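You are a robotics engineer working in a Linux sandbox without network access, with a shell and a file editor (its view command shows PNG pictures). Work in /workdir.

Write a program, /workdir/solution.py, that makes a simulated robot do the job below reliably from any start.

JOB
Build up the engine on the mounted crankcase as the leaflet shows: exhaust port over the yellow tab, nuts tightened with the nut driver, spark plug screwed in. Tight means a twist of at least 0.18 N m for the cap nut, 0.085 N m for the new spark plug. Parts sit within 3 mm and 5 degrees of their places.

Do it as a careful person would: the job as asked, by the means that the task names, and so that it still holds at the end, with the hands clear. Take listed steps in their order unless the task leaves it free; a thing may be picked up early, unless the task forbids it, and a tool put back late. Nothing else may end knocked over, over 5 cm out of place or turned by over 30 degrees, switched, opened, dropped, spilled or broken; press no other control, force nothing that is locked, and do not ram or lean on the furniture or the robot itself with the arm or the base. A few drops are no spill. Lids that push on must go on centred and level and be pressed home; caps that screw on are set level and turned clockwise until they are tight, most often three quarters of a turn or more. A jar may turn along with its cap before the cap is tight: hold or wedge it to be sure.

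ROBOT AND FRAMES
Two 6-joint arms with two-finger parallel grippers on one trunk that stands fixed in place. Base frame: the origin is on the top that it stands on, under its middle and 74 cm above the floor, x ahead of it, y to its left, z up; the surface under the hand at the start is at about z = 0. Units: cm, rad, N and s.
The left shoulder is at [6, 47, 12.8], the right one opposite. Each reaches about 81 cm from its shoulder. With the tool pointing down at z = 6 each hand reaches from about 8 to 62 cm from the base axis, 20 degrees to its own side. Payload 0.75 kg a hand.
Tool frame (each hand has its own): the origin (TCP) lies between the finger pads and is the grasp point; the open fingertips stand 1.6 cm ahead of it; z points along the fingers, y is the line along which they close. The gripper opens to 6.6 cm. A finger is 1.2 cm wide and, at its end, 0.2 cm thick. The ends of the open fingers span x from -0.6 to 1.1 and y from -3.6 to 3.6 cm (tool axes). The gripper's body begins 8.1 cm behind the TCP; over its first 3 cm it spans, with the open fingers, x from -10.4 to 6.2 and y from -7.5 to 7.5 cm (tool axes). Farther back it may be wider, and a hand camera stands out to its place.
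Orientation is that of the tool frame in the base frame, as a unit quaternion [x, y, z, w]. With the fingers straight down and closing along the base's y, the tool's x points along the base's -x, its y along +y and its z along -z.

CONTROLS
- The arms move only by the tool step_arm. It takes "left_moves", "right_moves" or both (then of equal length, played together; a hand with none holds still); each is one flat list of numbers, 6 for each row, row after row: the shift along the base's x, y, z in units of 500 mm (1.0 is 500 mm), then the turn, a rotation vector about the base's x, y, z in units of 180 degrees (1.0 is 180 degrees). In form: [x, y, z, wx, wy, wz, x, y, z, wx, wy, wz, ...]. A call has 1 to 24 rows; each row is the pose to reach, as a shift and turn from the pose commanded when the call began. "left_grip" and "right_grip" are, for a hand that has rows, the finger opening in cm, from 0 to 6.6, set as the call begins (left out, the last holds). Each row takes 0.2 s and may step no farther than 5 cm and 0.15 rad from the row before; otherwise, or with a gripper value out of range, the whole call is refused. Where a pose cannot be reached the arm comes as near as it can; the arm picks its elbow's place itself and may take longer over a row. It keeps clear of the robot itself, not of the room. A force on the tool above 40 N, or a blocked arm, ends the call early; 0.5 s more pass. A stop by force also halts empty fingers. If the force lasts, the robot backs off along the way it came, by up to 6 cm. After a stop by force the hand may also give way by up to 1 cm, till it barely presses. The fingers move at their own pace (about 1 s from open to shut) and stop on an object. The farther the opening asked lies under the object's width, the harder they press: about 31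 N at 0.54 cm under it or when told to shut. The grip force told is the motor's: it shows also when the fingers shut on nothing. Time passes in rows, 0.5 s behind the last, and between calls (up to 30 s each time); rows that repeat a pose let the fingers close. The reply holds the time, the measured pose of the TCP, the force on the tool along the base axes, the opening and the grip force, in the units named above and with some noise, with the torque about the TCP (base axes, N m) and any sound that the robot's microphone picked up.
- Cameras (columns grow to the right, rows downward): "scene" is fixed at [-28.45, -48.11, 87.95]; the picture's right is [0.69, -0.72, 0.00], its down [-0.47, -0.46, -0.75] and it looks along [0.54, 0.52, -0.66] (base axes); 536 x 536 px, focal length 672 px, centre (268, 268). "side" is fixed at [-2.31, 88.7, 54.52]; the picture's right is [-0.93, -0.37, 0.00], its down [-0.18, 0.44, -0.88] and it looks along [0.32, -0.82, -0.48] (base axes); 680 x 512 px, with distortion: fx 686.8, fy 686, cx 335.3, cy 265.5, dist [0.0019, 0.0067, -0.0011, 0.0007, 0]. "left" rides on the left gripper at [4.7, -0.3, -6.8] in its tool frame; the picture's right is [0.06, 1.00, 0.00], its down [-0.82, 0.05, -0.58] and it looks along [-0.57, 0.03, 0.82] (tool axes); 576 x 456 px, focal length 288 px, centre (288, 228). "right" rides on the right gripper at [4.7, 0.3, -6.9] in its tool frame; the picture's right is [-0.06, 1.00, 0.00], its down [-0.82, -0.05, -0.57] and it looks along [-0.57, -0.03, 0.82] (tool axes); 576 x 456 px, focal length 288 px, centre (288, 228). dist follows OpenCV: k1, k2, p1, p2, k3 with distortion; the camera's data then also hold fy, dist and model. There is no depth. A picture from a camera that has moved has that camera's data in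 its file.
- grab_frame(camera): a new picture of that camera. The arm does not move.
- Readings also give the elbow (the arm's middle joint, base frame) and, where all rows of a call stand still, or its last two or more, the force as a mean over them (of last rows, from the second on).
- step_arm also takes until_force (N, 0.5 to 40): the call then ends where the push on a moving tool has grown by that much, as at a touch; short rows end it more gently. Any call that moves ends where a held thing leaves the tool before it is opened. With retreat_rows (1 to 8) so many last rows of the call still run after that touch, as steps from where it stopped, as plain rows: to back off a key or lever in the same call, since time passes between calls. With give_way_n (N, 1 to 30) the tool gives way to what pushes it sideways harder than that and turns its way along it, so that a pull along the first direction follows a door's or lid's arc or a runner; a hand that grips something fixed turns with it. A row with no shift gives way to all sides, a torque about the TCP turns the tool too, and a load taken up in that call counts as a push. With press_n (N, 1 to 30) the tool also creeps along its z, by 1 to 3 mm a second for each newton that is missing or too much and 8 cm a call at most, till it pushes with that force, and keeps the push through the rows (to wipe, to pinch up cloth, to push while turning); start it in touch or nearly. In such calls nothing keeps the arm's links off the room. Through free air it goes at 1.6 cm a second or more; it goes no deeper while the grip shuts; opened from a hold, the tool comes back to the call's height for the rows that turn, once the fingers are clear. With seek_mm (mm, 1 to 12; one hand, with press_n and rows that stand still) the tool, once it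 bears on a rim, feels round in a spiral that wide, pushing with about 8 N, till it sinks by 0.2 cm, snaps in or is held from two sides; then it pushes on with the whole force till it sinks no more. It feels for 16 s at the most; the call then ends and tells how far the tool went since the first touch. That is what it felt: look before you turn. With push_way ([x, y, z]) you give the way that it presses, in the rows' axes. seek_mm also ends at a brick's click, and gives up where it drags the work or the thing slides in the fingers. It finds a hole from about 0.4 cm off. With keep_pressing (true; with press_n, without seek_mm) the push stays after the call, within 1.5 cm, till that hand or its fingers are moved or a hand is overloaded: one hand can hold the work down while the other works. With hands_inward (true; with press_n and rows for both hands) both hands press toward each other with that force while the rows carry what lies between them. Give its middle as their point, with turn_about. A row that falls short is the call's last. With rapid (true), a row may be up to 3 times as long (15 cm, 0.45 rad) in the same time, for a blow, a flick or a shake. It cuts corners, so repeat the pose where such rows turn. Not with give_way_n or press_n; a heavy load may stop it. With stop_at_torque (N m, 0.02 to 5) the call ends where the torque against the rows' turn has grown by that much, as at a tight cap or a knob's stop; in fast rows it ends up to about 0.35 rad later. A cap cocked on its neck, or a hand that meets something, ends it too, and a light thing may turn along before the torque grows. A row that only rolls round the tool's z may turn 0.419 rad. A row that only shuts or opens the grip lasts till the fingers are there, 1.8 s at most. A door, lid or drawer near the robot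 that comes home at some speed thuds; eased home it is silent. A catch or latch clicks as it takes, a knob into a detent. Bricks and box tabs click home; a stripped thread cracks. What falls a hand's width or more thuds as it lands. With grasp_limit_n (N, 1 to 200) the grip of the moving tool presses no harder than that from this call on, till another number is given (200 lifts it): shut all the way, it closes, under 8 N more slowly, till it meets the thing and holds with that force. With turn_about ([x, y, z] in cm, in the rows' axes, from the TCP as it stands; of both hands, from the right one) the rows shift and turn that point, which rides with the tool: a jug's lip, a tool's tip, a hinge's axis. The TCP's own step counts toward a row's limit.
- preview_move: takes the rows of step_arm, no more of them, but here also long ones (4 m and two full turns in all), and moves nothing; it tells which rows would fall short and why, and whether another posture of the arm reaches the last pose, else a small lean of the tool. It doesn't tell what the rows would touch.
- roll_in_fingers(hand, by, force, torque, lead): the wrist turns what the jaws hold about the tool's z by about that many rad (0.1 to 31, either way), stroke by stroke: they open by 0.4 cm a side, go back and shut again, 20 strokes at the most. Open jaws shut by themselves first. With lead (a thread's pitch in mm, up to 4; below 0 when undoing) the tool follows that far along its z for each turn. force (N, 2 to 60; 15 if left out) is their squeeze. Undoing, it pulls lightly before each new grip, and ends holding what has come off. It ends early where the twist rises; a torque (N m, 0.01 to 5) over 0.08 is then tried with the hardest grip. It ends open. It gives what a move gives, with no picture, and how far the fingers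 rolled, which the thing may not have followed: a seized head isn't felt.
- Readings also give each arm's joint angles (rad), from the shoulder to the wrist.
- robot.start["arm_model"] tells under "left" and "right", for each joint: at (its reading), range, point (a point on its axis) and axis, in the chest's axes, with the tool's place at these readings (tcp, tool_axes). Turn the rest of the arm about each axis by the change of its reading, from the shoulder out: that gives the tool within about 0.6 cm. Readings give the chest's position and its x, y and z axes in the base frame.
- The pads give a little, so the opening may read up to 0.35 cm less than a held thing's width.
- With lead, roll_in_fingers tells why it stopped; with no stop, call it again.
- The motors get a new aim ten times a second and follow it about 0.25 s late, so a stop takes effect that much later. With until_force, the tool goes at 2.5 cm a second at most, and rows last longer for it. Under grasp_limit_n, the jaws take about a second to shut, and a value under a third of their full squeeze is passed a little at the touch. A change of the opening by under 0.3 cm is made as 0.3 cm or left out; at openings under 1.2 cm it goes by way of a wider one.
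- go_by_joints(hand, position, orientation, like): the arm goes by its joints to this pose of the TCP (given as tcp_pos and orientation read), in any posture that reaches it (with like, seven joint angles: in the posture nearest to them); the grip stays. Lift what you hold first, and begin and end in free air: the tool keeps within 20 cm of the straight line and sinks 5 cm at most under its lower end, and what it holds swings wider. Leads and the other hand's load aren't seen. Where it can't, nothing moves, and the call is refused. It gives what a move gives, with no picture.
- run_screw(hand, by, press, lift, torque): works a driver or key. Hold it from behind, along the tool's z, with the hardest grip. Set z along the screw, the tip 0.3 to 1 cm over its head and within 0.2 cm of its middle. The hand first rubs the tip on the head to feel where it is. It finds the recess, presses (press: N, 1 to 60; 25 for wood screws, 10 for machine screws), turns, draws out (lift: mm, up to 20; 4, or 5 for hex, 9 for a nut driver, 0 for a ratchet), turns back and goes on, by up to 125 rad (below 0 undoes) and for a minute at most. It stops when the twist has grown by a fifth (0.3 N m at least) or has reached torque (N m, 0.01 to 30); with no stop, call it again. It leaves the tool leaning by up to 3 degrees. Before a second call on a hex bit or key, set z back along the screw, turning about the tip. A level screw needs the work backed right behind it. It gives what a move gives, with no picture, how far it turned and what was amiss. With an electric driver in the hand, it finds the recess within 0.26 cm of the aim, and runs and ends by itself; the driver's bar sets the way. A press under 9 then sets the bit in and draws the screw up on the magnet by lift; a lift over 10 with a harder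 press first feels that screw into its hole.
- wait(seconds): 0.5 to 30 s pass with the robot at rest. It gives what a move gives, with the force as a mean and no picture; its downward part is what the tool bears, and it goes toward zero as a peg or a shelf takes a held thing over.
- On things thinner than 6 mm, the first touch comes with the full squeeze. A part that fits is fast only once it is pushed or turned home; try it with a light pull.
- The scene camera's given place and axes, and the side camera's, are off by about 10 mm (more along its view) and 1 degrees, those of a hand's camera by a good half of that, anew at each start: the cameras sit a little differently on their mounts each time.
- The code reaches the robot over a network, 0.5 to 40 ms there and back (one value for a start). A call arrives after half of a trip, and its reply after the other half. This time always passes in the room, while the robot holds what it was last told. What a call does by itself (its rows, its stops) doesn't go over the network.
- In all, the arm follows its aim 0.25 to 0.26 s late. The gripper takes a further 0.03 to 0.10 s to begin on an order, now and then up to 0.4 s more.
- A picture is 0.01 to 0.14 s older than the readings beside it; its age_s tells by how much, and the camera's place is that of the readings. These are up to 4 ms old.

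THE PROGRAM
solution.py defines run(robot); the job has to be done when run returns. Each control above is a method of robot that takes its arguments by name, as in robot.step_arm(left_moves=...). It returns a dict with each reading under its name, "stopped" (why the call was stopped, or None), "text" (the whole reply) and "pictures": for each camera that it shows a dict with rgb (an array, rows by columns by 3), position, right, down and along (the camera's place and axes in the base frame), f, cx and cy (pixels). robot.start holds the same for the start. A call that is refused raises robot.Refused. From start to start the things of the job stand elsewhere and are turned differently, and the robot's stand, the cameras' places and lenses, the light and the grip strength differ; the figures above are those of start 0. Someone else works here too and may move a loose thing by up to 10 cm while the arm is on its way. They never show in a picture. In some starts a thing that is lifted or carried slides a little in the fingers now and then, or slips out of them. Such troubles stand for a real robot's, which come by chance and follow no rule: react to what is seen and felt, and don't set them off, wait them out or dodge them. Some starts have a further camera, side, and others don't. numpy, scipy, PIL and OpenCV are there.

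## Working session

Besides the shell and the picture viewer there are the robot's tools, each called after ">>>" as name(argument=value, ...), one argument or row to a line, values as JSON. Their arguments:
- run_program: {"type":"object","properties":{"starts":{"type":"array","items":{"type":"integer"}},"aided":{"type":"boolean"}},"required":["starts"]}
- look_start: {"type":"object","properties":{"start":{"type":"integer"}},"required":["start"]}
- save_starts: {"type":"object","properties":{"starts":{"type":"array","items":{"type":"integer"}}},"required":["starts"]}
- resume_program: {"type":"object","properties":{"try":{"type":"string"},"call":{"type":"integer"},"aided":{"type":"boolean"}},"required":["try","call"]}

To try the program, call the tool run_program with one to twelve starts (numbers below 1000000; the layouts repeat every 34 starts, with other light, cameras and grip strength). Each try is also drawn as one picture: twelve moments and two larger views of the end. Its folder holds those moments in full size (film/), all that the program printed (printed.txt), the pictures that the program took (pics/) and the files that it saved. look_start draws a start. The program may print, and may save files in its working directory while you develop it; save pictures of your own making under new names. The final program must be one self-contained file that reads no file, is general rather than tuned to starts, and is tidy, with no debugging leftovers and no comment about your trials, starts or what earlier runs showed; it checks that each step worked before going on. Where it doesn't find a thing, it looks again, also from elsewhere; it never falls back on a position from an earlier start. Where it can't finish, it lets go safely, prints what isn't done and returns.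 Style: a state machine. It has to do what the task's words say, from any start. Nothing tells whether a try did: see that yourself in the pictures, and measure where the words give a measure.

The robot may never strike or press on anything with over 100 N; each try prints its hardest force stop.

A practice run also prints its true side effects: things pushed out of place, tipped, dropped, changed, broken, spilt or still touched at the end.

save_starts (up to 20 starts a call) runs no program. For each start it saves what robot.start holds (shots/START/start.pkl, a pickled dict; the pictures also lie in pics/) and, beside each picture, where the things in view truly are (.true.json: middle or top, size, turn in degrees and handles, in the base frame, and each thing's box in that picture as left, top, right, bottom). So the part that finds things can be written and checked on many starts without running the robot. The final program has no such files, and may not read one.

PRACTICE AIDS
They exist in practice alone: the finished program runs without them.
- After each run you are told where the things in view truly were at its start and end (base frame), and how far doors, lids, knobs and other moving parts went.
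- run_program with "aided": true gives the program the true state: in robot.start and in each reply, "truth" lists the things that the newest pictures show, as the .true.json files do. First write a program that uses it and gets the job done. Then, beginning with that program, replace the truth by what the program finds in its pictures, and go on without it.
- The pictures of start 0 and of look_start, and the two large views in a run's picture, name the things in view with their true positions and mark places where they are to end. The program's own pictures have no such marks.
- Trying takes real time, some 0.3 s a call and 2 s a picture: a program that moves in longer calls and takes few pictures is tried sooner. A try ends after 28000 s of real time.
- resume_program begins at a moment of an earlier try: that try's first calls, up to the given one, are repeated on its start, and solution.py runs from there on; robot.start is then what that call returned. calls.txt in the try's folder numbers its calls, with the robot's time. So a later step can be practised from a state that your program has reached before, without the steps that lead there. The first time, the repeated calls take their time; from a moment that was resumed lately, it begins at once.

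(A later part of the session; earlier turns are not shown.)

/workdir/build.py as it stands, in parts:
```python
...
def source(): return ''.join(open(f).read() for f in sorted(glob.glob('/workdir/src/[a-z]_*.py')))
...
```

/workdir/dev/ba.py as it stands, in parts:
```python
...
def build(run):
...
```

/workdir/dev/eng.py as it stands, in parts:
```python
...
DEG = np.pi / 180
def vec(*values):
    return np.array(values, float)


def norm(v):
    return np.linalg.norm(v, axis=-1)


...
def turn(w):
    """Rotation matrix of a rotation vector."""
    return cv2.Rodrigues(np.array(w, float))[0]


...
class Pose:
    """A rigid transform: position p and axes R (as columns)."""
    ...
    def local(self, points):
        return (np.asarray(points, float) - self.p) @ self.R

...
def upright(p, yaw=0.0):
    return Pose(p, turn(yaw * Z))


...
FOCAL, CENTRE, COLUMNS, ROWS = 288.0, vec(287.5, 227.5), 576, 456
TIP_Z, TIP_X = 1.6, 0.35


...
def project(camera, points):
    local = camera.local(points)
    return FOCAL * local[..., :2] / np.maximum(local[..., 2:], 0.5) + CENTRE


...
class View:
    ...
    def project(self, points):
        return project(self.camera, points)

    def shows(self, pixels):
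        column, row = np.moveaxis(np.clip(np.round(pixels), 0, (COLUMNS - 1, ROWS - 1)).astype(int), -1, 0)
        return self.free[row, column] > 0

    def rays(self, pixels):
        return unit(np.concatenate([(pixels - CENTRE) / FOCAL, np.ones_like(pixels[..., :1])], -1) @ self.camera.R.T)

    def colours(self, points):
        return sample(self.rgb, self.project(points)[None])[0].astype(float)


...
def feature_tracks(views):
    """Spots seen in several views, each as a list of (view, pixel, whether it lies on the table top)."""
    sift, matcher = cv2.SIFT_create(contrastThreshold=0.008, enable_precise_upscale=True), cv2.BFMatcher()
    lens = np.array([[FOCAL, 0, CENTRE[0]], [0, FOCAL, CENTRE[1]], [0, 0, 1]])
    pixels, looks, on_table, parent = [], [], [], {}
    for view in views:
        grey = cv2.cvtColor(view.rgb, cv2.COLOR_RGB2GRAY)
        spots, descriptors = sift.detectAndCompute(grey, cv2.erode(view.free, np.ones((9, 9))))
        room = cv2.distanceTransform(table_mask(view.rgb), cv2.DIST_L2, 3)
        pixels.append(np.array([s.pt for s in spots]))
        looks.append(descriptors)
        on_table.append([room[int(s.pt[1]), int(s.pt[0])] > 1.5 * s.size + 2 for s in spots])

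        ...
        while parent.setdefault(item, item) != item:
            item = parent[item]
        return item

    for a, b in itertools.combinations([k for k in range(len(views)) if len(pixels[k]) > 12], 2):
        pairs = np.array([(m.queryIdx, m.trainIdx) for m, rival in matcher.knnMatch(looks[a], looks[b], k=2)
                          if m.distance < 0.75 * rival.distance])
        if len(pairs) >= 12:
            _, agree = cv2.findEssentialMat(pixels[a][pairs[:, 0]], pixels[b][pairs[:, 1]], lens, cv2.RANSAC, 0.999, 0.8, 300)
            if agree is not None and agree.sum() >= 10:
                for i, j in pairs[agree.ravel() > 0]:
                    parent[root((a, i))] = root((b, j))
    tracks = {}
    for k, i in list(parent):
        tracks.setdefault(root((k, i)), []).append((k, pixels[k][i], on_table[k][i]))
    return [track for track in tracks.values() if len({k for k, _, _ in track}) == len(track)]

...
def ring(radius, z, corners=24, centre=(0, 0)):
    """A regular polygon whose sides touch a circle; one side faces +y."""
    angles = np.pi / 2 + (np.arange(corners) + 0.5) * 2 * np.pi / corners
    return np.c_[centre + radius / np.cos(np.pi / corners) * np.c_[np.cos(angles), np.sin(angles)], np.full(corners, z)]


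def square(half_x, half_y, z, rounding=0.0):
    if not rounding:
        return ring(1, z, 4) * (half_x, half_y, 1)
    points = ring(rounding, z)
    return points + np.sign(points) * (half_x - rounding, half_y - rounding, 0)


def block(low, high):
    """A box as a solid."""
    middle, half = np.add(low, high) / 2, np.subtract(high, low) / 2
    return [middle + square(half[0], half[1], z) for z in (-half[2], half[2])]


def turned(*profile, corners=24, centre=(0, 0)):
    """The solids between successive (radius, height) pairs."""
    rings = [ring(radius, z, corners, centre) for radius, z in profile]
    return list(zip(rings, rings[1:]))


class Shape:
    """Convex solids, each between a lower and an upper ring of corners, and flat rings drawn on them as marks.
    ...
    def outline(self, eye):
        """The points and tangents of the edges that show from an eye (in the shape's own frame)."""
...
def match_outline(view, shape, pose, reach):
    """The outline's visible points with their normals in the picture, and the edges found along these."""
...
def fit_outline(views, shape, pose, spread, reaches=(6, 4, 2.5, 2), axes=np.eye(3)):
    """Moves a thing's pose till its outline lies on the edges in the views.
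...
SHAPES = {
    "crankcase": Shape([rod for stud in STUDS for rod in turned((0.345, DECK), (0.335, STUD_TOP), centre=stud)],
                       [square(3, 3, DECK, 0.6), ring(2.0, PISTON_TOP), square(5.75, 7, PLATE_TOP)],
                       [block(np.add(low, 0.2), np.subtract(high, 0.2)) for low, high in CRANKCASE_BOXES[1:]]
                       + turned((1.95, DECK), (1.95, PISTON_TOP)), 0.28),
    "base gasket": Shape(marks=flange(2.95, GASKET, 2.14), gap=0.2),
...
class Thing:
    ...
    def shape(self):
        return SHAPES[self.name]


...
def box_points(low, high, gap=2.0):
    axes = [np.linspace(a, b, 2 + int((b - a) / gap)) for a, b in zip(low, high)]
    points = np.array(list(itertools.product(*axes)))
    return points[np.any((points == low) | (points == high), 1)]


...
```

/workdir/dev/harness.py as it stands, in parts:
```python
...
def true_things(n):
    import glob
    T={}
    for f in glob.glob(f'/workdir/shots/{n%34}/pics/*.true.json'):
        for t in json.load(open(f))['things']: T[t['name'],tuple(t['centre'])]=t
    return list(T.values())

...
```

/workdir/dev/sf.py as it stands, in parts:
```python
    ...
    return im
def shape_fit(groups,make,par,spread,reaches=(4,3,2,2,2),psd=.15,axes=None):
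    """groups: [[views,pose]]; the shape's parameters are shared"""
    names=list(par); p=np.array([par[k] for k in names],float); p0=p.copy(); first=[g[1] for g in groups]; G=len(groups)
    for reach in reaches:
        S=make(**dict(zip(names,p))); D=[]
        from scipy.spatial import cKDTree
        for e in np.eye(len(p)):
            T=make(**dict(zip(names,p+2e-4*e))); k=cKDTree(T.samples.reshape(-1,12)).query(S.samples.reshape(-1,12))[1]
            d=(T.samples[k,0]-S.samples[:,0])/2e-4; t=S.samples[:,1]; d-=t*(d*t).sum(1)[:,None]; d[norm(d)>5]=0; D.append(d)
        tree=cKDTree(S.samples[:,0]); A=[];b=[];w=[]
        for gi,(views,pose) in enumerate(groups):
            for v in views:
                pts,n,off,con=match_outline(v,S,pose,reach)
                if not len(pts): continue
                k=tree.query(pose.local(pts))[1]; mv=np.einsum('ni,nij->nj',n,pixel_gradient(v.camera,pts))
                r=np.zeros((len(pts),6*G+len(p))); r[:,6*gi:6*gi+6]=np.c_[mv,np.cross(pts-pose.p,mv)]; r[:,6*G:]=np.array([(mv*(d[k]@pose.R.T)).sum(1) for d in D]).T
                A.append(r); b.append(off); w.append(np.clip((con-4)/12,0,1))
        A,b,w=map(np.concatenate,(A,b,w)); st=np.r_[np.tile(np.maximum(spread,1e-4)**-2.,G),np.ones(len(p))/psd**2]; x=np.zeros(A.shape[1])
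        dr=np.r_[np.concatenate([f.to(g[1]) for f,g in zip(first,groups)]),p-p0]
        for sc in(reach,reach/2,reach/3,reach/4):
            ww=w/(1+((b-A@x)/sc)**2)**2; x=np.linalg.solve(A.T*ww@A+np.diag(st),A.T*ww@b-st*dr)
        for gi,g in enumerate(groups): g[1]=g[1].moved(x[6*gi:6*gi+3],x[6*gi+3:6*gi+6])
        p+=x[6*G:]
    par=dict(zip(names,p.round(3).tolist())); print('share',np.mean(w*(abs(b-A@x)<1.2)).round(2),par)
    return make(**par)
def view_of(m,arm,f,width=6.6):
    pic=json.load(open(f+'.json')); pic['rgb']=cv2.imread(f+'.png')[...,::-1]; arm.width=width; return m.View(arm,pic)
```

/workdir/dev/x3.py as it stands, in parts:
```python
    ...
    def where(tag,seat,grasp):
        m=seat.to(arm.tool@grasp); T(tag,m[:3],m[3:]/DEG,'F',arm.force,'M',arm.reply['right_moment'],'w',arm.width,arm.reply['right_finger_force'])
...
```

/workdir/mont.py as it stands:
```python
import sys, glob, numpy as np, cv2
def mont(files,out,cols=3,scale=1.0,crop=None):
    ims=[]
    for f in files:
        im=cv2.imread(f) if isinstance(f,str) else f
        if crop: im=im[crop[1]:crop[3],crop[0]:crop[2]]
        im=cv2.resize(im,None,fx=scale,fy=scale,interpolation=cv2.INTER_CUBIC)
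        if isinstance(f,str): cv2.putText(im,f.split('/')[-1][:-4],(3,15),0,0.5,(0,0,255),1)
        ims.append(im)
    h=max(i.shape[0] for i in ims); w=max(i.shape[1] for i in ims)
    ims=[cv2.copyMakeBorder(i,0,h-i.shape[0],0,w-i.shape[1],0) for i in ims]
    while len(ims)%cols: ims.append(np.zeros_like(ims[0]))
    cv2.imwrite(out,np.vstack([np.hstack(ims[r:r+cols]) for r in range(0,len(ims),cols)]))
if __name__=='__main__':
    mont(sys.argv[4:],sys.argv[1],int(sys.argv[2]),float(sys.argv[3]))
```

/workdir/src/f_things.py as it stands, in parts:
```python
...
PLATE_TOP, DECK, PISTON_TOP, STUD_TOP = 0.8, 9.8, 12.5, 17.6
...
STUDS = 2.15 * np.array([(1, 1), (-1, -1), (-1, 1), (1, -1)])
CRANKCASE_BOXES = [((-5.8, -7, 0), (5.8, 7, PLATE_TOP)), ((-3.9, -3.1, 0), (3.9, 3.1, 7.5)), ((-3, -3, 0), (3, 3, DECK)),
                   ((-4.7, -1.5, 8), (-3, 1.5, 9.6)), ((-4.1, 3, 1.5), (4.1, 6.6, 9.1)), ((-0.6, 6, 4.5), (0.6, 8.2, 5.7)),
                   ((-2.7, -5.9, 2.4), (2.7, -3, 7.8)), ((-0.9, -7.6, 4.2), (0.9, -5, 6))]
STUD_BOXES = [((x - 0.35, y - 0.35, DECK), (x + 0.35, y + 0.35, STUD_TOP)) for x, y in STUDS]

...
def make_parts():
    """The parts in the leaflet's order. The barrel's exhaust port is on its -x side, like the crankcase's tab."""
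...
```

View /workdir/view/a.png

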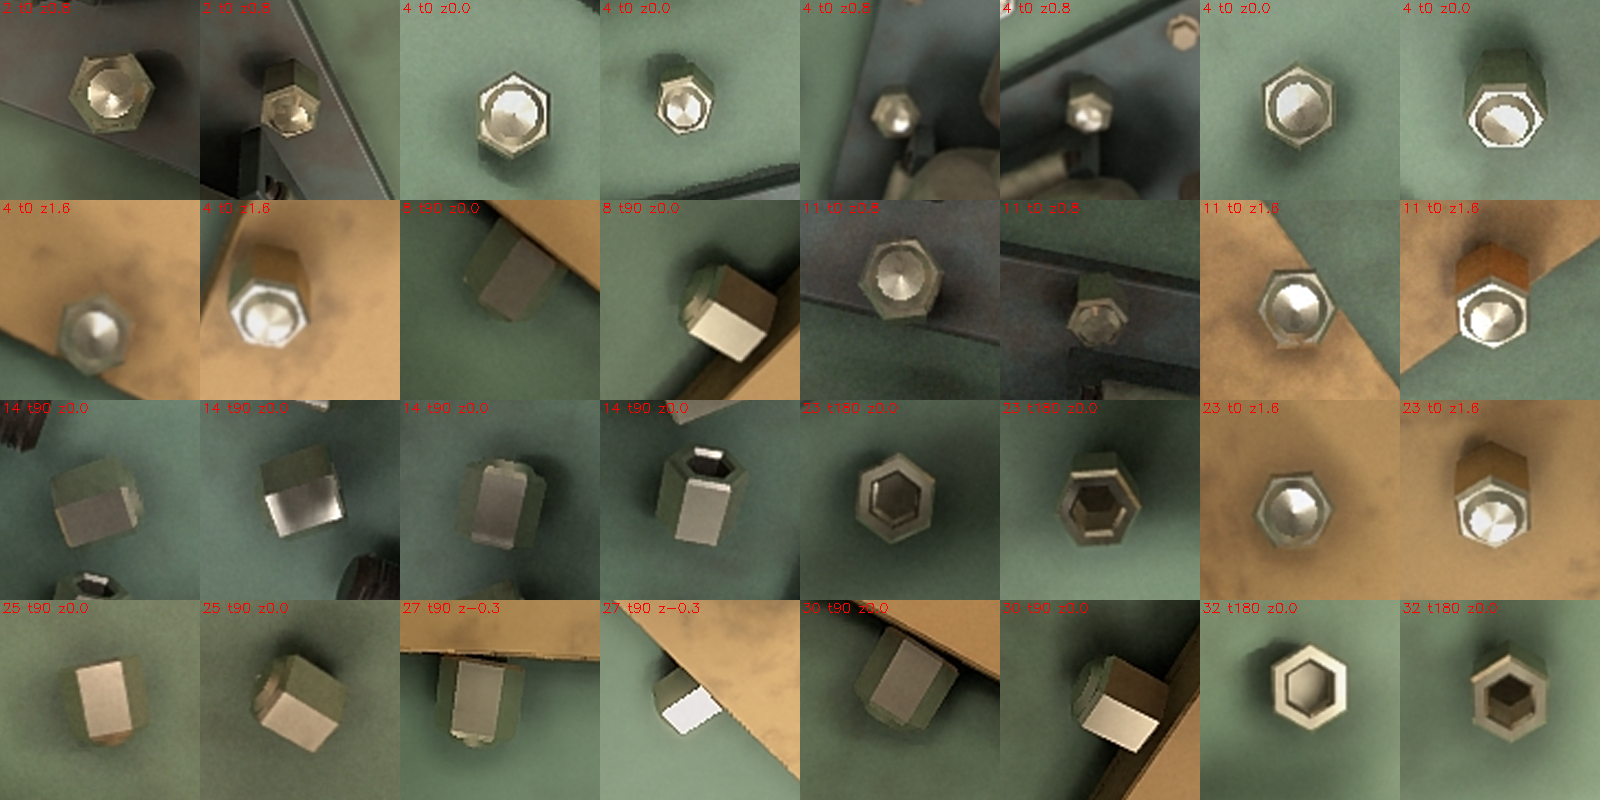

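```bash
cd /workdir; cat > src/g_find.py <<'E'


# ----------------------------------------------------------------------------- finding things

TABLE = vec(-8, -62), vec(64, 56)


class Chart:
    """A part of the table from above, as the views show it at a height."""

    def __init__(self, views, low, high, cell):
        self.views, self.low, self.cell, self.known = views, np.array(low, float), cell, {}
        self.size = tuple(int(n) for n in (high - self.low) / cell)

    def place(self, column, row):
        return self.low + self.cell * vec(column, row)

    def warp(self, view, image, z):
        plane = np.array([[self.cell, 0, self.low[0]], [0, self.cell, self.low[1]], [0, 0, z]]) - np.outer(view.camera.p, Z)
        return cv2.warpPerspective(image, LENS @ view.camera.R.T @ plane, self.size, flags=cv2.WARP_INVERSE_MAP | cv2.INTER_LINEAR)

    def edges(self, z):
        """The edges on which the views agree, each as the cosine and sine of twice its normal's angle."""
        if z not in self.known:
            total, weights = np.zeros((2, *self.size[::-1]), np.float32), 0.25
            for view in self.views:
                weight = self.warp(view, view.weight(), z)
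                if weight.any():
                    image = self.warp(view, np.sqrt(view.rgb, dtype=np.float32), z)
                    gx, gy = cv2.Sobel(image, -1, 1, 0), cv2.Sobel(image, -1, 0, 1)
                    xx, yy, xy = (cv2.transform(a * b, np.ones((1, 3))) for a, b in ((gx, gx), (gy, gy), (gx, gy)))
                    total += np.array([xx - yy, 2 * xy]) * (weight / (xx + yy + 30))
                    weights = weights + weight
            self.known[z] = total / weights
        return self.known[z]

    def search(self, shape, rest, period, count=6):
        """The poses that best explain the edges, for a shape that rests as given but is shifted and turned."""
        points, tangents = shape.outline(rest.local(300 * Z))
        points, tangents = rest(points), tangents @ rest.R.T
        radius = norm(points[:, :2]).max()
        coarse = max(1, int(radius / 20 / self.cell + 0.5))
        cell, half = self.cell * coarse, int(radius / self.cell / coarse) + 2
        levels = np.round(points[:, 2] / cell / 3) * cell * 3
        layers = [(levels == z, [cv2.blur(layer, (coarse + 1 | 1,) * 2)[::coarse, ::coarse] for layer in self.edges(round(z, 2))])
                  for z in np.unique(levels) if (levels == z).mean() > 0.04]
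        yaws = np.linspace(0, period, int(period * radius / cell / 1.8) + 2)[:-1]
        best, best_yaw = -1, 0
        for yaw in yaws:
            spots = np.round((points @ turn(yaw * Z).T)[:, 1::-1] / cell).astype(int) + half
            angles, score = 2 * (np.arctan2(tangents[:, 1], tangents[:, 0]) + yaw), 0
            for chosen, layer in layers:
                for image, part in zip(layer, (-np.cos(angles), -np.sin(angles))):
                    kernel = np.zeros((2 * half + 1,) * 2, np.float32)
                    np.add.at(kernel, tuple(spots[chosen].T), part[chosen] / len(points))
                    score = score + cv2.filter2D(image, -1, kernel, borderType=cv2.BORDER_CONSTANT)
            best, best_yaw = np.maximum(best, score), np.where(score > best, yaw, best_yaw)
        return [(best[row, column], upright(np.r_[self.place(column * coarse, row * coarse), 0], best_yaw[row, column]) @ rest)
                for row, column in peaks(best, 0.4 * radius / cell, count)]


def peaks(score, apart, count):
    """Rows and columns of the highest local maxima."""
    rows, columns = np.nonzero((score == ndimage.maximum_filter(score, 2 * int(apart) + 3)) & (score > 0))
    order = np.argsort(-score[rows, columns])[:count]
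    return list(zip(rows[order], columns[order]))
E
python3 - <<'E'
import re
s=open('/workdir/src/c_view.py').read()
s=s.replace("TIP_Z, TIP_X = 1.6, 0.35\n","LENS = np.array([[FOCAL, 0, CENTRE[0]], [0, FOCAL, CENTRE[1]], [0, 0, 1]])\nPIXELS = np.stack(np.meshgrid(np.arange(COLUMNS), np.arange(ROWS)), -1).astype(np.float32)\nTIP_Z, TIP_X = 1.6, 0.35\n")
s=s.replace('''    def colours(self, points):''','''    def weight(self):
        """How well each pixel shows the table: steeply from above is best."""
        steep = np.maximum(-self.rays(PIXELS[4::8, 4::8])[..., 2] - 0.45, 0).astype(np.float32) / 0.55
        return cv2.resize(steep, (COLUMNS, ROWS)) * self.free

    def colours(self, points):''')
open('/workdir/src/c_view.py','w').write(s)
s=open('/workdir/src/d_calibrate.py').read()
s=s.replace("    lens = np.array([[FOCAL, 0, CENTRE[0]], [0, FOCAL, CENTRE[1]], [0, 0, 1]])\n","").replace(", lens, cv2.RANSAC",", LENS, cv2.RANSAC")
open('/workdir/src/d_calibrate.py','w').write(s)
E
cat > dev/data.py <<'E'
"""old snapshots under the current code"""
import sys,pickle,types,time,json,glob,io
sys.path[:0]=['/workdir','/workdir/dev']
import numpy as np, cv2, build
from mont import mont
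from harness import true_things
np.set_printoptions(suppress=True,linewidth=220,precision=2)
E=types.ModuleType('eng'); sys.modules['eng']=E; open('/workdir/dev/eng.py','w').write(build.source()); exec(compile(build.source(),'/workdir/dev/eng.py','exec'),E.__dict__); E.trace=lambda *a:None
globals().update({k:v for k,v in E.__dict__.items() if not k.startswith('__')})
class Blank: pass
class U(pickle.Unpickler):
    def find_class(s,m,n):
        if m=='eng' and (n in('Thing','Part','Job','Shape','Outline') or not hasattr(E,n)): return Blank
        return super().find_class(m,n)
def load(run,name='close'): return U(open(f'/workdir/runs/{run}/snap_{name}.pkl','rb')).load()[0]
RUNS=[f'016_start{n}' for n in(2,4,8,11,14,23,25,26,27,30,31,32)]+['011_start1','011_start10','011_start13','011_start22','010_start0']
def truth(n):
    T={}
    for t in true_things(n):
        p=upright(np.r_[t['centre'][:2],t['foot_top_z'][0]],t['yaw']*DEG); nm=t['name']
        key={'green base gasket':'base gasket','finned cylinder barrel':'barrel','copper head gasket':'head gasket','cylinder head':'head','new spark plug':'spark plug','teal nut driver':'nut driver','nut driver stand':'stand','engine leaflet':'leaflet'}.get(nm,nm)
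        if key=='barrel': p=p@upright((0,.55,0),np.pi/2)
        T.setdefault(key,[]).append(p)
    T['crankcase']=[upright(np.r_[pickle.load(open('/workdir/dev/crank.pkl','rb'))[n%34],0])]
    return T
def draw(view,shape,pose,size=300,half=None,reach=2):
    pts,n,off,con=match_outline(view,shape,pose,reach)
    uv=view.project(pts); c=(uv.min(0)+uv.max(0))/2 if len(uv) else view.project(pose.p)
    half=half or ((uv.max(0)-uv.min(0)).max()*.6 if len(uv) else 50); scale=size/2/half
    M=np.array([[scale,0,scale*(half-c[0])],[0,scale,scale*(half-c[1])]])
    im=cv2.warpAffine(view.rgb[...,::-1],M,(size,size),flags=cv2.INTER_CUBIC)
    for p,o,k in zip(uv@M[:,:2].T+M[:,2],off,con):
        cv2.circle(im,tuple(int(x) for x in np.round(p*8)),8,(0,255,0) if abs(o)<1.2 and k>10 else (0,0,255),-1,cv2.LINE_AA,3)
    return im
E
cat > dev/u5.py <<'E'
from data import *
S=dict(SHAPES); S['peg board']=Shape([block((-8.5,-5,0),(8.5,5,1.6))],gap=.4); S['stand']=Shape([block((-3.6,-3.6,0),(3.6,3.6,4))],gap=.3); S['gasket rest']=Shape([block((-8.5,-4,0),(8.5,4,.6))],gap=.4)
pi=np.pi
W={'crankcase':(Pose(),pi),'base gasket':(Pose(1.5*Z),pi/2),'head gasket':(Pose(1.5*Z),pi/2),'barrel':(Pose(),pi/2),'head':(Pose(),pi/2),'peg board':(Pose(),pi),'stand':(Pose(),pi/2),'gasket rest':(Pose(),pi),'nut driver':(Pose(1.6*Z),pi/3),'spark plug':(Pose((-2.9,0,.95),turn(pi/2*Y)),2*pi)}
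for run in RUNS[int(sys.argv[1]):int(sys.argv[2])]:
    job=load(run,'survey'); T=truth(int(run.split('t')[-1])); ch=Chart(job.views,*TABLE,.14); out=[]; t0=time.time()
    for k,(rest,per) in W.items():
        c=ch.search(S[k],rest,per,8)
        if k not in T: continue
        d=[norm((p((0,0,2.9*(k=='spark plug')))-T[k][0].p)[:2]) for s,p in c]; r=int(np.argmin(d))
        out.append(f"{k[:6]} {r if d[r]<1.5 else 'X'} {c[r][0]:.2f}/{c[1 if r==0 else 0][0]:.2f}")
    print(run[4:],'%.0fs'%(time.time()-t0),len(ch.known),' | '.join(out),flush=True)
E
cd dev; (python3 u5.py 0 9 > o1.txt 2>&1 & python3 u5.py 9 17 > o2.txt 2>&1; wait); cat o1.txt o2.txt
```

```text
start2 23s 18 crankc X 0.15/0.09 | base g 0 0.54/0.46 | head g 1 0.47/0.51 | barrel 0 0.62/0.18 | head 0 0.43/0.38 | peg bo 0 0.40/0.21 | stand 0 0.41/0.25 | gasket 0 0.39/0.24 | nut dr 0 0.30/0.12 | spark  1 0.26/0.26
start4 23s 18 crankc 0 0.14/0.07 | base g 0 0.56/0.45 | head g 1 0.45/0.52 | barrel 0 0.66/0.14 | head 0 0.44/0.36 | peg bo 0 0.38/0.19 | gasket 0 0.41/0.28 | spark  0 0.31/0.30
start8 23s 18 crankc X 0.14/0.08 | base g 0 0.56/0.47 | head g 1 0.47/0.53 | barrel 0 0.66/0.15 | head 0 0.48/0.37 | peg bo 0 0.37/0.25 | stand 0 0.47/0.26 | gasket 0 0.43/0.26 | nut dr 0 0.38/0.20 | spark  X 0.25/0.27
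start11 23s 18 crankc 0 0.15/0.07 | base g 0 0.55/0.46 | head g 1 0.47/0.53 | barrel 0 0.58/0.15 | head 0 0.44/0.35 | peg bo 0 0.37/0.21 | stand 0 0.41/0.21 | gasket 0 0.41/0.22 | nut dr 0 0.26/0.14 | spark  X 0.25/0.25
start14 22s 18 crankc 0 0.16/0.08 | base g 0 0.54/0.47 | head g 1 0.48/0.51 | barrel 0 0.56/0.17 | head 0 0.52/0.36 | peg bo 0 0.36/0.19 | gasket 0 0.43/0.24 | nut dr 0 0.24/0.16 | spark  0 0.29/0.25
start23 22s 18 crankc 0 0.12/0.08 | base g 0 0.55/0.46 | head g 1 0.47/0.52 | barrel 0 0.66/0.18 | head 0 0.49/0.36 | peg bo 0 0.44/0.21 | stand 0 0.49/0.28 | gasket 0 0.43/0.23 | nut dr 0 0.37/0.13 | spark  X 0.24/0.24
start25 22s 18 crankc 0 0.12/0.08 | base g 0 0.54/0.46 | head g 1 0.47/0.51 | barrel 0 0.58/0.15 | head 0 0.39/0.35 | peg bo 0 0.42/0.20 | stand 0 0.43/0.21 | gasket 0 0.37/0.26 | nut dr 0 0.16/0.13 | spark  X 0.23/0.23
start26 22s 18 crankc 0 0.13/0.11 | base g 0 0.54/0.45 | head g 1 0.45/0.51 | barrel 0 0.55/0.15 | head 0 0.47/0.36 | peg bo 0 0.41/0.24 | gasket 0 0.44/0.23 | nut dr X 0.11/0.15 | spark  3 0.25/0.28
start27 21s 18 crankc 0 0.15/0.08 | base g 0 0.55/0.46 | head g 1 0.46/0.51 | barrel 0 0.62/0.14 | head 0 0.48/0.36 | peg bo 0 0.44/0.20 | stand 0 0.45/0.24 | gasket 0 0.41/0.27 | nut dr 0 0.34/0.14 | spark  7 0.22/0.27
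start30 23s 18 crankc X 0.13/0.08 | base g 0 0.53/0.43 | head g 1 0.43/0.49 | barrel 0 0.69/0.16 | head 0 0.50/0.33 | peg bo 0 0.40/0.20 | gasket 0 0.37/0.26 | nut dr 0 0.19/0.13 | spark  X 0.25/0.26
start31 23s 18 crankc X 0.14/0.08 | base g 0 0.52/0.46 | head g 1 0.45/0.49 | barrel 0 0.63/0.19 | head 0 0.50/0.34 | peg bo 0 0.42/0.19 | stand 0 0.47/0.25 | gasket 0 0.39/0.25 | nut dr 0 0.36/0.27 | spark  X 0.23/0.24
start32 23s 18 crankc 0 0.14/0.09 | base g 0 0.55/0.48 | head g 1 0.48/0.52 | barrel 0 0.58/0.18 | head 0 0.50/0.37 | peg bo 0 0.38/0.20 | gasket 0 0.40/0.27 | nut dr 0 0.31/0.15 | spark  0 0.27/0.26
start1 23s 18 crankc 0 0.14/0.09 | base g 0 0.53/0.46 | head g 1 0.47/0.50 | barrel 0 0.71/0.17 | head 0 0.45/0.36 | peg bo 0 0.38/0.21 | gasket 0 0.40/0.24 | nut dr 0 0.33/0.17 | spark  2 0.24/0.25
start10 22s 18 crankc 0 0.14/0.08 | base g 0 0.51/0.46 | head g 1 0.46/0.48 | barrel 0 0.65/0.15 | head 0 0.47/0.35 | peg bo 0 0.41/0.20 | gasket 0 0.40/0.23 | nut dr 0 0.27/0.16 | spark  1 0.25/0.26
start13 22s 18 crankc 0 0.15/0.09 | base g 0 0.53/0.38 | head g 1 0.39/0.50 | barrel 0 0.70/0.21 | head 0 0.50/0.36 | peg bo 0 0.38/0.22 | stand 0 0.41/0.26 | nut dr 0 0.21/0.16 | spark  0 0.31/0.26
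start22 21s 18 crankc 0 0.14/0.09 | base g 0 0.53/0.44 | head g 1 0.44/0.49 | barrel 0 0.53/0.16 | head 0 0.49/0.35 | peg bo 0 0.38/0.20 | stand 0 0.37/0.28 | gasket 0 0.40/0.26 | nut dr 0 0.31/0.21 | spark  0 0.28/0.25
start0 22s 18 crankc X 0.13/0.08 | base g 0 0.54/0.48 | head g 1 0.48/0.50 | barrel 0 0.68/0.17 | head 0 0.50/0.36 | peg bo 0 0.46/0.22 | stand 0 0.46/0.23 | gasket 0 0.36/0.24 | nut dr 0 0.22/0.14 | spark  0 0.26/0.24
```

```bash
cd /workdir/dev; cat > u6.py <<'E'
from data import *
pi=np.pi; out={}
S=dict(SHAPES); S['peg board']=Shape([block((-8.5,-5,0),(8.5,5,1.6))],gap=.4); S['stand']=Shape([block((-3.6,-3.6,0),(3.6,3.6,4))],gap=.3); S['gasket rest']=Shape([block((-8.5,-4,0),(8.5,4,.6))],gap=.4)
W={'crankcase':(Pose(),pi),'base gasket':(Pose(1.5*Z),pi/2),'barrel':(Pose(),pi/2),'head':(Pose(),pi/2),'peg board':(Pose(),pi),'stand':(Pose(),pi/2),'gasket rest':(Pose(),pi)}
for run in RUNS[int(sys.argv[1]):int(sys.argv[2])]:
    job=load(run,'survey'); ch=Chart(job.views,*TABLE,.14); P={}
    for k,(rest,per) in W.items():
        c=ch.search(S[k],rest,per,2)
        for j in range(1+(k=='base gasket')):
            f=fit_outline(job.views,S[k],c[j][1],vec(.4,.4,.1,.002,.002,.05),(4,3,2)); P[k if j==0 else 'head gasket']=f.pose
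            if k=='crankcase':
                f=Fit(f.pose@upright((0,0,0),pi*(abs(f.pose.yaw)>pi/2)),*f[1:]); P[k]=f.pose; print(run,f.pose.p,round(f.pose.yaw/DEG,1),round(f.share,2),flush=True)
    pickle.dump(P,open(f'found_{run}.pkl','wb'))
E
(python3 u6.py 0 9 > o1.txt 2>&1 & python3 u6.py 9 17 > o2.txt 2>&1; wait); cat o1.txt o2.txt
cat > u7.py <<'E'
from data import *
ims=[]
for run in ('016_start4','016_start2','016_start14'):
    job=load(run); P=pickle.load(open(f'found_{run}.pkl','rb')); c=P['crankcase']
    V=[v for L in job.close.values() for v in L]+job.views
    V=sorted(V,key=lambda v:-v.shows(v.project(c(box_points((-5,-7,0),(5,7,9))))).mean()/norm(v.camera.p-c.p)**.7)[:4]
    for v in V:
        im=cv2.convertScaleAbs(v.rgb[...,::-1],alpha=1.5); uv=v.project(c(box_points((-5.8,-7,0),(5.8,7,9)))); m=(uv.min(0)+uv.max(0))/2; s=470/(uv.max(0)-uv.min(0)).max()
        M=np.array([[s,0,235-s*m[0]],[0,s,235-s*m[1]]]); im=cv2.warpAffine(im,M,(470,470),flags=cv2.INTER_CUBIC); ims.append(im)
mont(ims,'../view/a.png',4)
E
python3 u7.py
```

```text
016_start2 [27.31 -3.06 -0.07] 0.3 0.86
016_start4 [22.04  2.23 -0.06] 1.2 0.84
016_start8 [16.51  6.96 -0.08] -0.1 0.81
016_start11 [32.36 -7.99 -0.12] -0.3 0.84
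016_start14 [32.02  2.04 -0.07] 0.1 0.86
016_start23 [32.17  2.   -0.08] 0.1 0.86
016_start25 [31.76  7.2  -0.07] 0.6 0.83
016_start26 [31.46 -7.66 -0.1 ] 0.3 0.82
016_start27 [22.41  2.   -0.1 ] 0.2 0.85
016_start30 [21.86 -7.95 -0.06] -0.3 0.83
016_start31 [16.98  6.95 -0.14] 0.3 0.48
016_start32 [27.19 -3.21 -0.07] 0.0 0.79
011_start1 [31.86  1.84 -0.07] -0.3 0.8
011_start10 [31.82 -8.12 -0.08] -0.2 0.74
011_start13 [31.92 -7.71 -0.07] 0.2 0.74
011_start22 [21.76 -3.01 -0.13] 0.1 0.81
010_start0 [32.26  6.85 -0.04] -0.1 0.84
```

View /workdir/view/a.png

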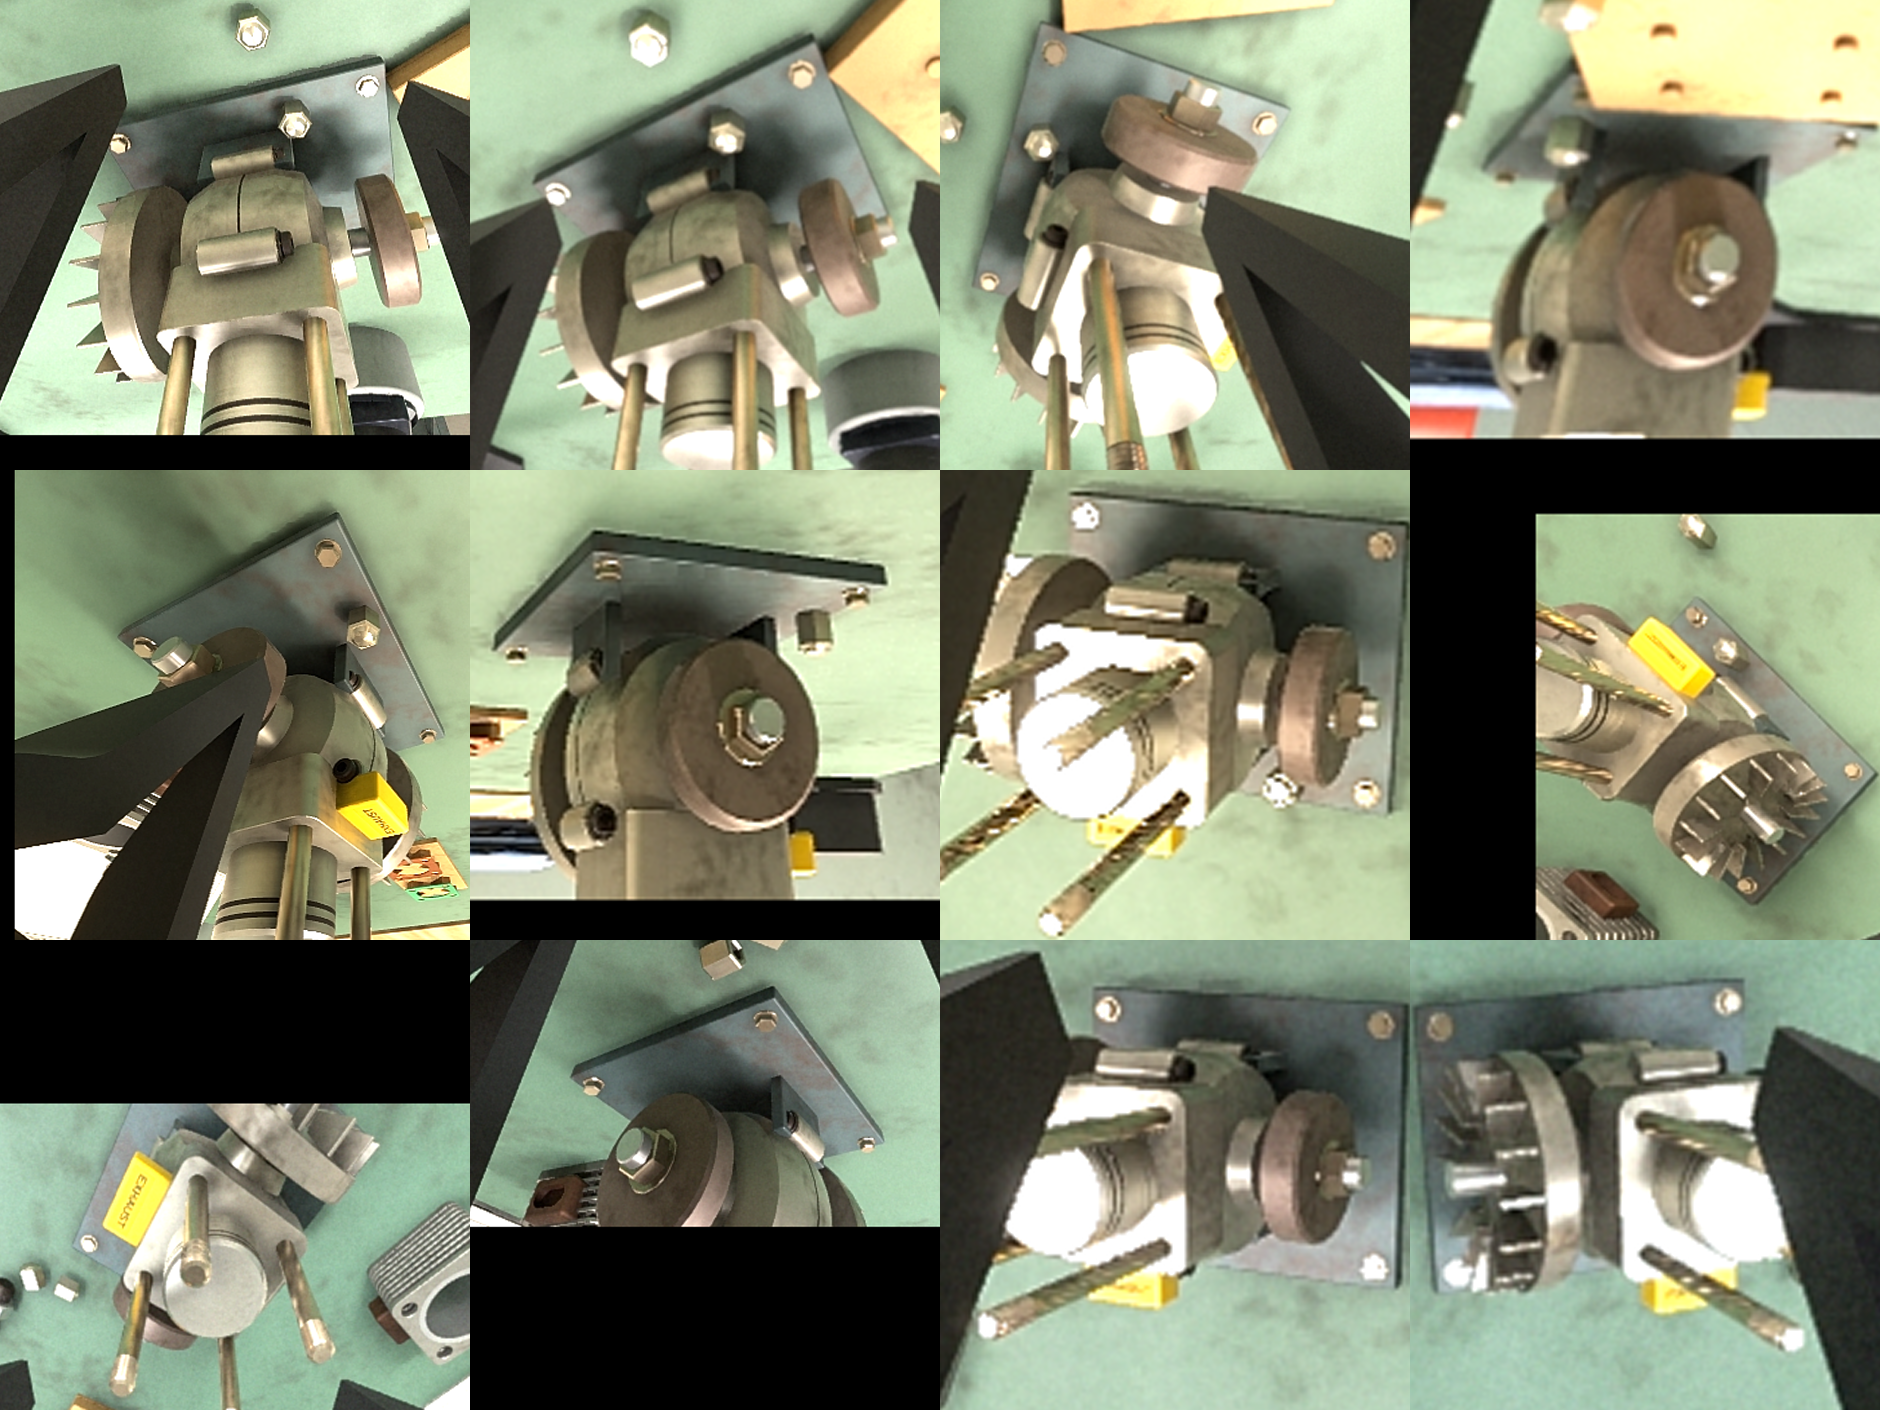

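```bash
cd /workdir/dev; cat > u8.py <<'E'
from data import *
src=open('sf.py').read(); exec(src[src.index('def shape_fit'):src.index('def view_of')])
def along_y(r,y0,y1,x=0,z=5.1):
    P=Pose((x,0,z),turn(-np.pi/2*X)); return [P(ring(r,y0)),P(ring(r,y1))]
def make(zc,rc,yc,rd,d0,d1,rf,f0,f1,cx,cy,bx,bz0,bz1,by,rn,n0,tx,ty,tz0,tz1):
    S=[along_y(rc,-yc,yc,0,zc),along_y(rd,d0,d1,0,zc),along_y(rf,f0,f1,0,zc),along_y(rn,n0,-yc,0,zc),block((cx-.5,-cy,.8),(cx,cy,4)),block((-cx,-cy,.8),(-cx+.5,cy,4)),block((tx,-ty,tz0),(-3,ty,tz1))]
    S+=[along_y(.55,-by,by,s*bx,z) for s in(-1,1) for z in(bz0,bz1)]
    return Shape(S,[square(5.75,7,.8),square(3,3,9.8,.6)],[block((-2.9,-2.9,7),(2.9,2.9,9.7)),along_y(3.8,4.7,6.2),along_y(.8,-7.4,-5.6)],.25)
G=[]
for run in ('016_start4','016_start2','016_start14','016_start11'):
    job=load(run); P=pickle.load(open(f'found_{run}.pkl','rb')); c=P['crankcase']
    V=[v for L in job.close.values() for v in L]+job.views
    G.append([sorted(V,key=lambda v:-v.shows(v.project(c(box_points((-5,-7,0),(5,7,9))))).mean()/norm(v.camera.p-c.p)**.7)[:6],c])
par=dict(zc=5.1,rc=3.2,yc=2.2,rd=2.6,d0=-5.6,d1=-4.4,rf=4,f0=3.1,f1=4.5,cx=3.1,cy=2,bx=3.2,bz0=3.1,bz1=7.1,by=1.3,rn=1.5,n0=-3.4,tx=-4.6,ty=1.4,tz0=8.2,tz1=9.4)
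S=shape_fit(G,make,par,vec(.1,.1,.1,.002,.002,.01),(8,6,5,4,3,2),.4)
mont([cv2.convertScaleAbs(draw(v,S,p,460),alpha=1.4) for V,p in G[:2] for v in V[:3]],'../view/a.png',3)
E
python3 u8.py
```

```text
share 0.7 {'zc': 5.429, 'rc': 3.378, 'yc': 2.516, 'rd': 2.593, 'd0': -5.978, 'd1': -4.675, 'rf': 4.079, 'f0': 2.893, 'f1': 4.179, 'cx': 3.544, 'cy': 2.216, 'bx': 3.425, 'bz0': 2.832, 'bz1': 7.609, 'by': 1.394, 'rn': 1.56, 'n0': -3.813, 'tx': -4.59, 'ty': 1.468, 'tz0': 7.932, 'tz1': 9.029}
```

View /workdir/view/a.png

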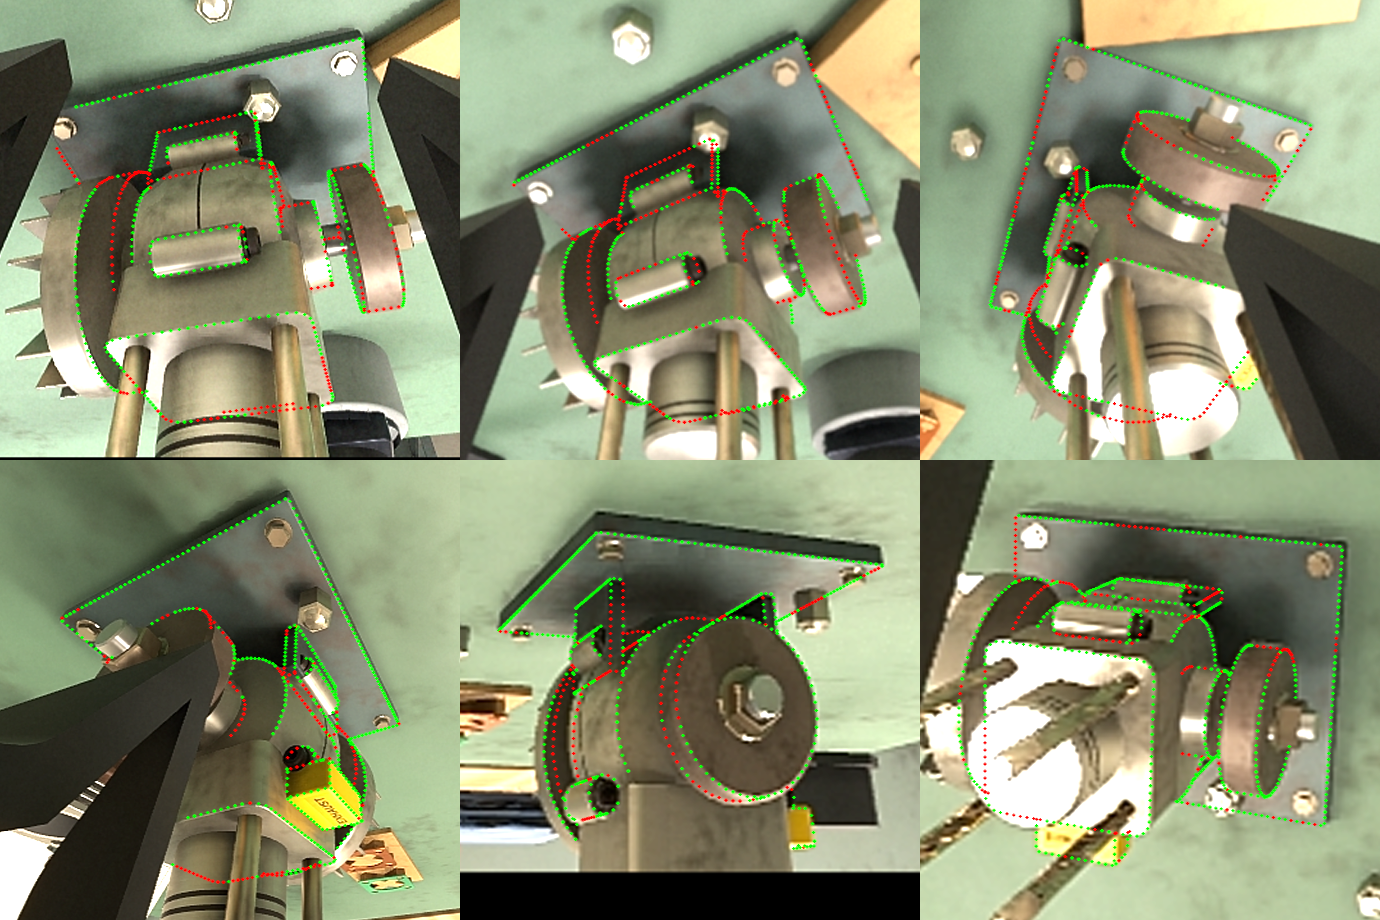

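```bash
cd /workdir; python3 - <<'E'
s=open('/workdir/src/f_things.py').read()
a=s.index("CRANKCASE_BOXES ="); b=s.index("STUD_BOXES =")
s=s[:a]+'''CRANKCASE_BOXES = [((-5.75, -7, 0), (5.75, 7, PLATE_TOP)), ((-3.5, -2.4, 0), (3.5, 2.4, 8.2)), ((-4, -1.8, 2.2), (4, 1.8, 8.2)),
                   ((-3, -3, 6), (3, 3, DECK)), ((-4.6, -1.5, 7.9), (-3, 1.5, 9.1)), ((-1.6, -6, 2.8), (1.6, -2.4, 8)),
                   ((-2.6, -6, 3.5), (2.6, -4.6, 7.3)), ((-0.9, -7.9, 4.5), (0.9, 8.2, 6.3)),
                   ((-4.1, 2.9, 2.9), (4.1, 6.3, 7.9)), ((-3.1, 2.9, 1.3), (3.1, 6.3, 9.5))]
BOLT_BOXES = [((x - 0.55, y - 0.55, 0), (x + 0.55, y + 0.55, 1.25)) for x in (-4.8, 4.8) for y in (-6, 6)]
'''+s[b:]
open('/workdir/src/f_things.py','w').write(s)
E
cd dev; cat > u9.py <<'E'
from data import *
def cover(view,boxes):
    m=np.zeros((ROWS,COLUMNS),np.uint8)
    for pose,low,high in boxes:
        pts=pose(box_points(low,high,6)); pts=pts[view.camera.local(pts)[:,2]>1]
        if len(pts)>2: cv2.fillConvexPoly(m,cv2.convexHull(view.project(pts).round().astype(np.int32)),1)
    return cv2.dilate(m,np.ones((3,3)))
def blobs(ch,z,boxes):
    L=[];W=[]
    for v in ch.views:
        w=ch.warp(v,v.weight()*(1-cover(v,boxes)),z)
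        if not w.any(): continue
        im=ch.warp(v,v.rgb,z); bg=cv2.medianBlur(im,25)
        d=np.log(im.astype(np.float32)+12)-np.log(bg.astype(np.float32)+12); light=d.mean(-1); chroma=norm(d-light[...,None])
        s=np.clip(np.hypot(chroma/.16,np.maximum(light,0)/.5),0,1)
        L.append(s*w); W.append(w)
    return cv2.GaussianBlur(sum(L),(0,0),2)/(cv2.GaussianBlur(sum(W),(0,0),2)+.3),sum(W)
ims=[]
for run in RUNS[int(sys.argv[1]):int(sys.argv[2])]:
    job=load(run,'survey'); P=pickle.load(open(f'found_{run}.pkl','rb')); T=truth(int(run.split('t')[-1]))
    B=list(ROBOT_BOXES)+[(P['crankcase'],*b) for b in CRANKCASE_BOXES[1:]+BOLT_BOXES+STUD_BOXES+[((-2,-2,0),(2,2,12.5))]]+[(P[p.name],*b) for p in make_parts() for b in p.boxes]
    B+=[(P['stand'],(-3.6,-3.6,0),(3.6,3.6,4)),(P['stand'],(-1.5,-1.5,0),(1.5,1.5,15.4)),(T['leaflet'][0]@Pose((0,-9.65,0),turn(-33*DEG*X)),(-21,0,0),(21,.1,32))]
    ch=Chart(job.views,(0,-52),vec(56,24),.14); s,w=blobs(ch,1.2,B); s2,_=blobs(ch,2.8,B)
    g=np.stack(np.meshgrid(np.arange(ch.size[0]),np.arange(ch.size[1])),-1)*ch.cell+ch.low; l=P['peg board'].local(np.concatenate([g,g[...,:1]*0],-1)); on=(abs(l[...,0])<8.7)&(abs(l[...,1])<5.2); s=np.where(on,s2,s)
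    im=cv2.applyColorMap((s*255).astype(np.uint8),cv2.COLORMAP_INFERNO); im[w<.05]=(80,40,0); line=[]
    for k,(r,c) in enumerate(peaks(s,.8/ch.cell,11)):
        p=ch.place(c,r); tag='N' if min(norm(t.p[:2]-p) for t in T['cap nut'])<1 else 'P' if norm(T['spark plug'][0].p[:2]-p)<3.2 else '-'; line.append(f'{tag}{s[r,c]:.2f}')
    for t in T['cap nut']: cv2.circle(im,tuple(((t.p[:2]-ch.low)/ch.cell).astype(int).tolist()),12,(0,255,0))
    ims.append(im); print(run,*line)
mont(ims,'../view/a.png',4)
E
python3 u9.py 0 8
```

```text
016_start2 P0.90 N0.90 N0.90 -0.88 -0.86 N0.86 -0.75 -0.74 -0.73 -0.72 N0.71
016_start4 P0.93 N0.89 -0.88 -0.86 N0.81 N0.80 -0.78 N0.78 -0.77 -0.69 -0.67
016_start8 N0.91 -0.91 P0.90 N0.88 P0.88 -0.87 N0.86 N0.84 -0.80 -0.77 -0.76
016_start11 P0.91 P0.91 N0.88 N0.87 -0.86 N0.86 -0.85 -0.85 -0.84 N0.76 -0.76
016_start14 P0.92 N0.90 N0.89 N0.88 N0.87 -0.76 -0.73 -0.73 -0.65 -0.50 -0.50
016_start23 P0.93 -0.93 N0.91 N0.90 N0.88 -0.86 -0.86 -0.85 N0.85 -0.84 -0.82
016_start25 P0.92 P0.90 -0.90 N0.88 N0.88 N0.84 N0.78 -0.73 -0.73 -0.70 -0.65
016_start26 -0.93 P0.93 P0.93 -0.91 N0.90 -0.88 -0.88 N0.87 -0.86 N0.86 -0.84
```

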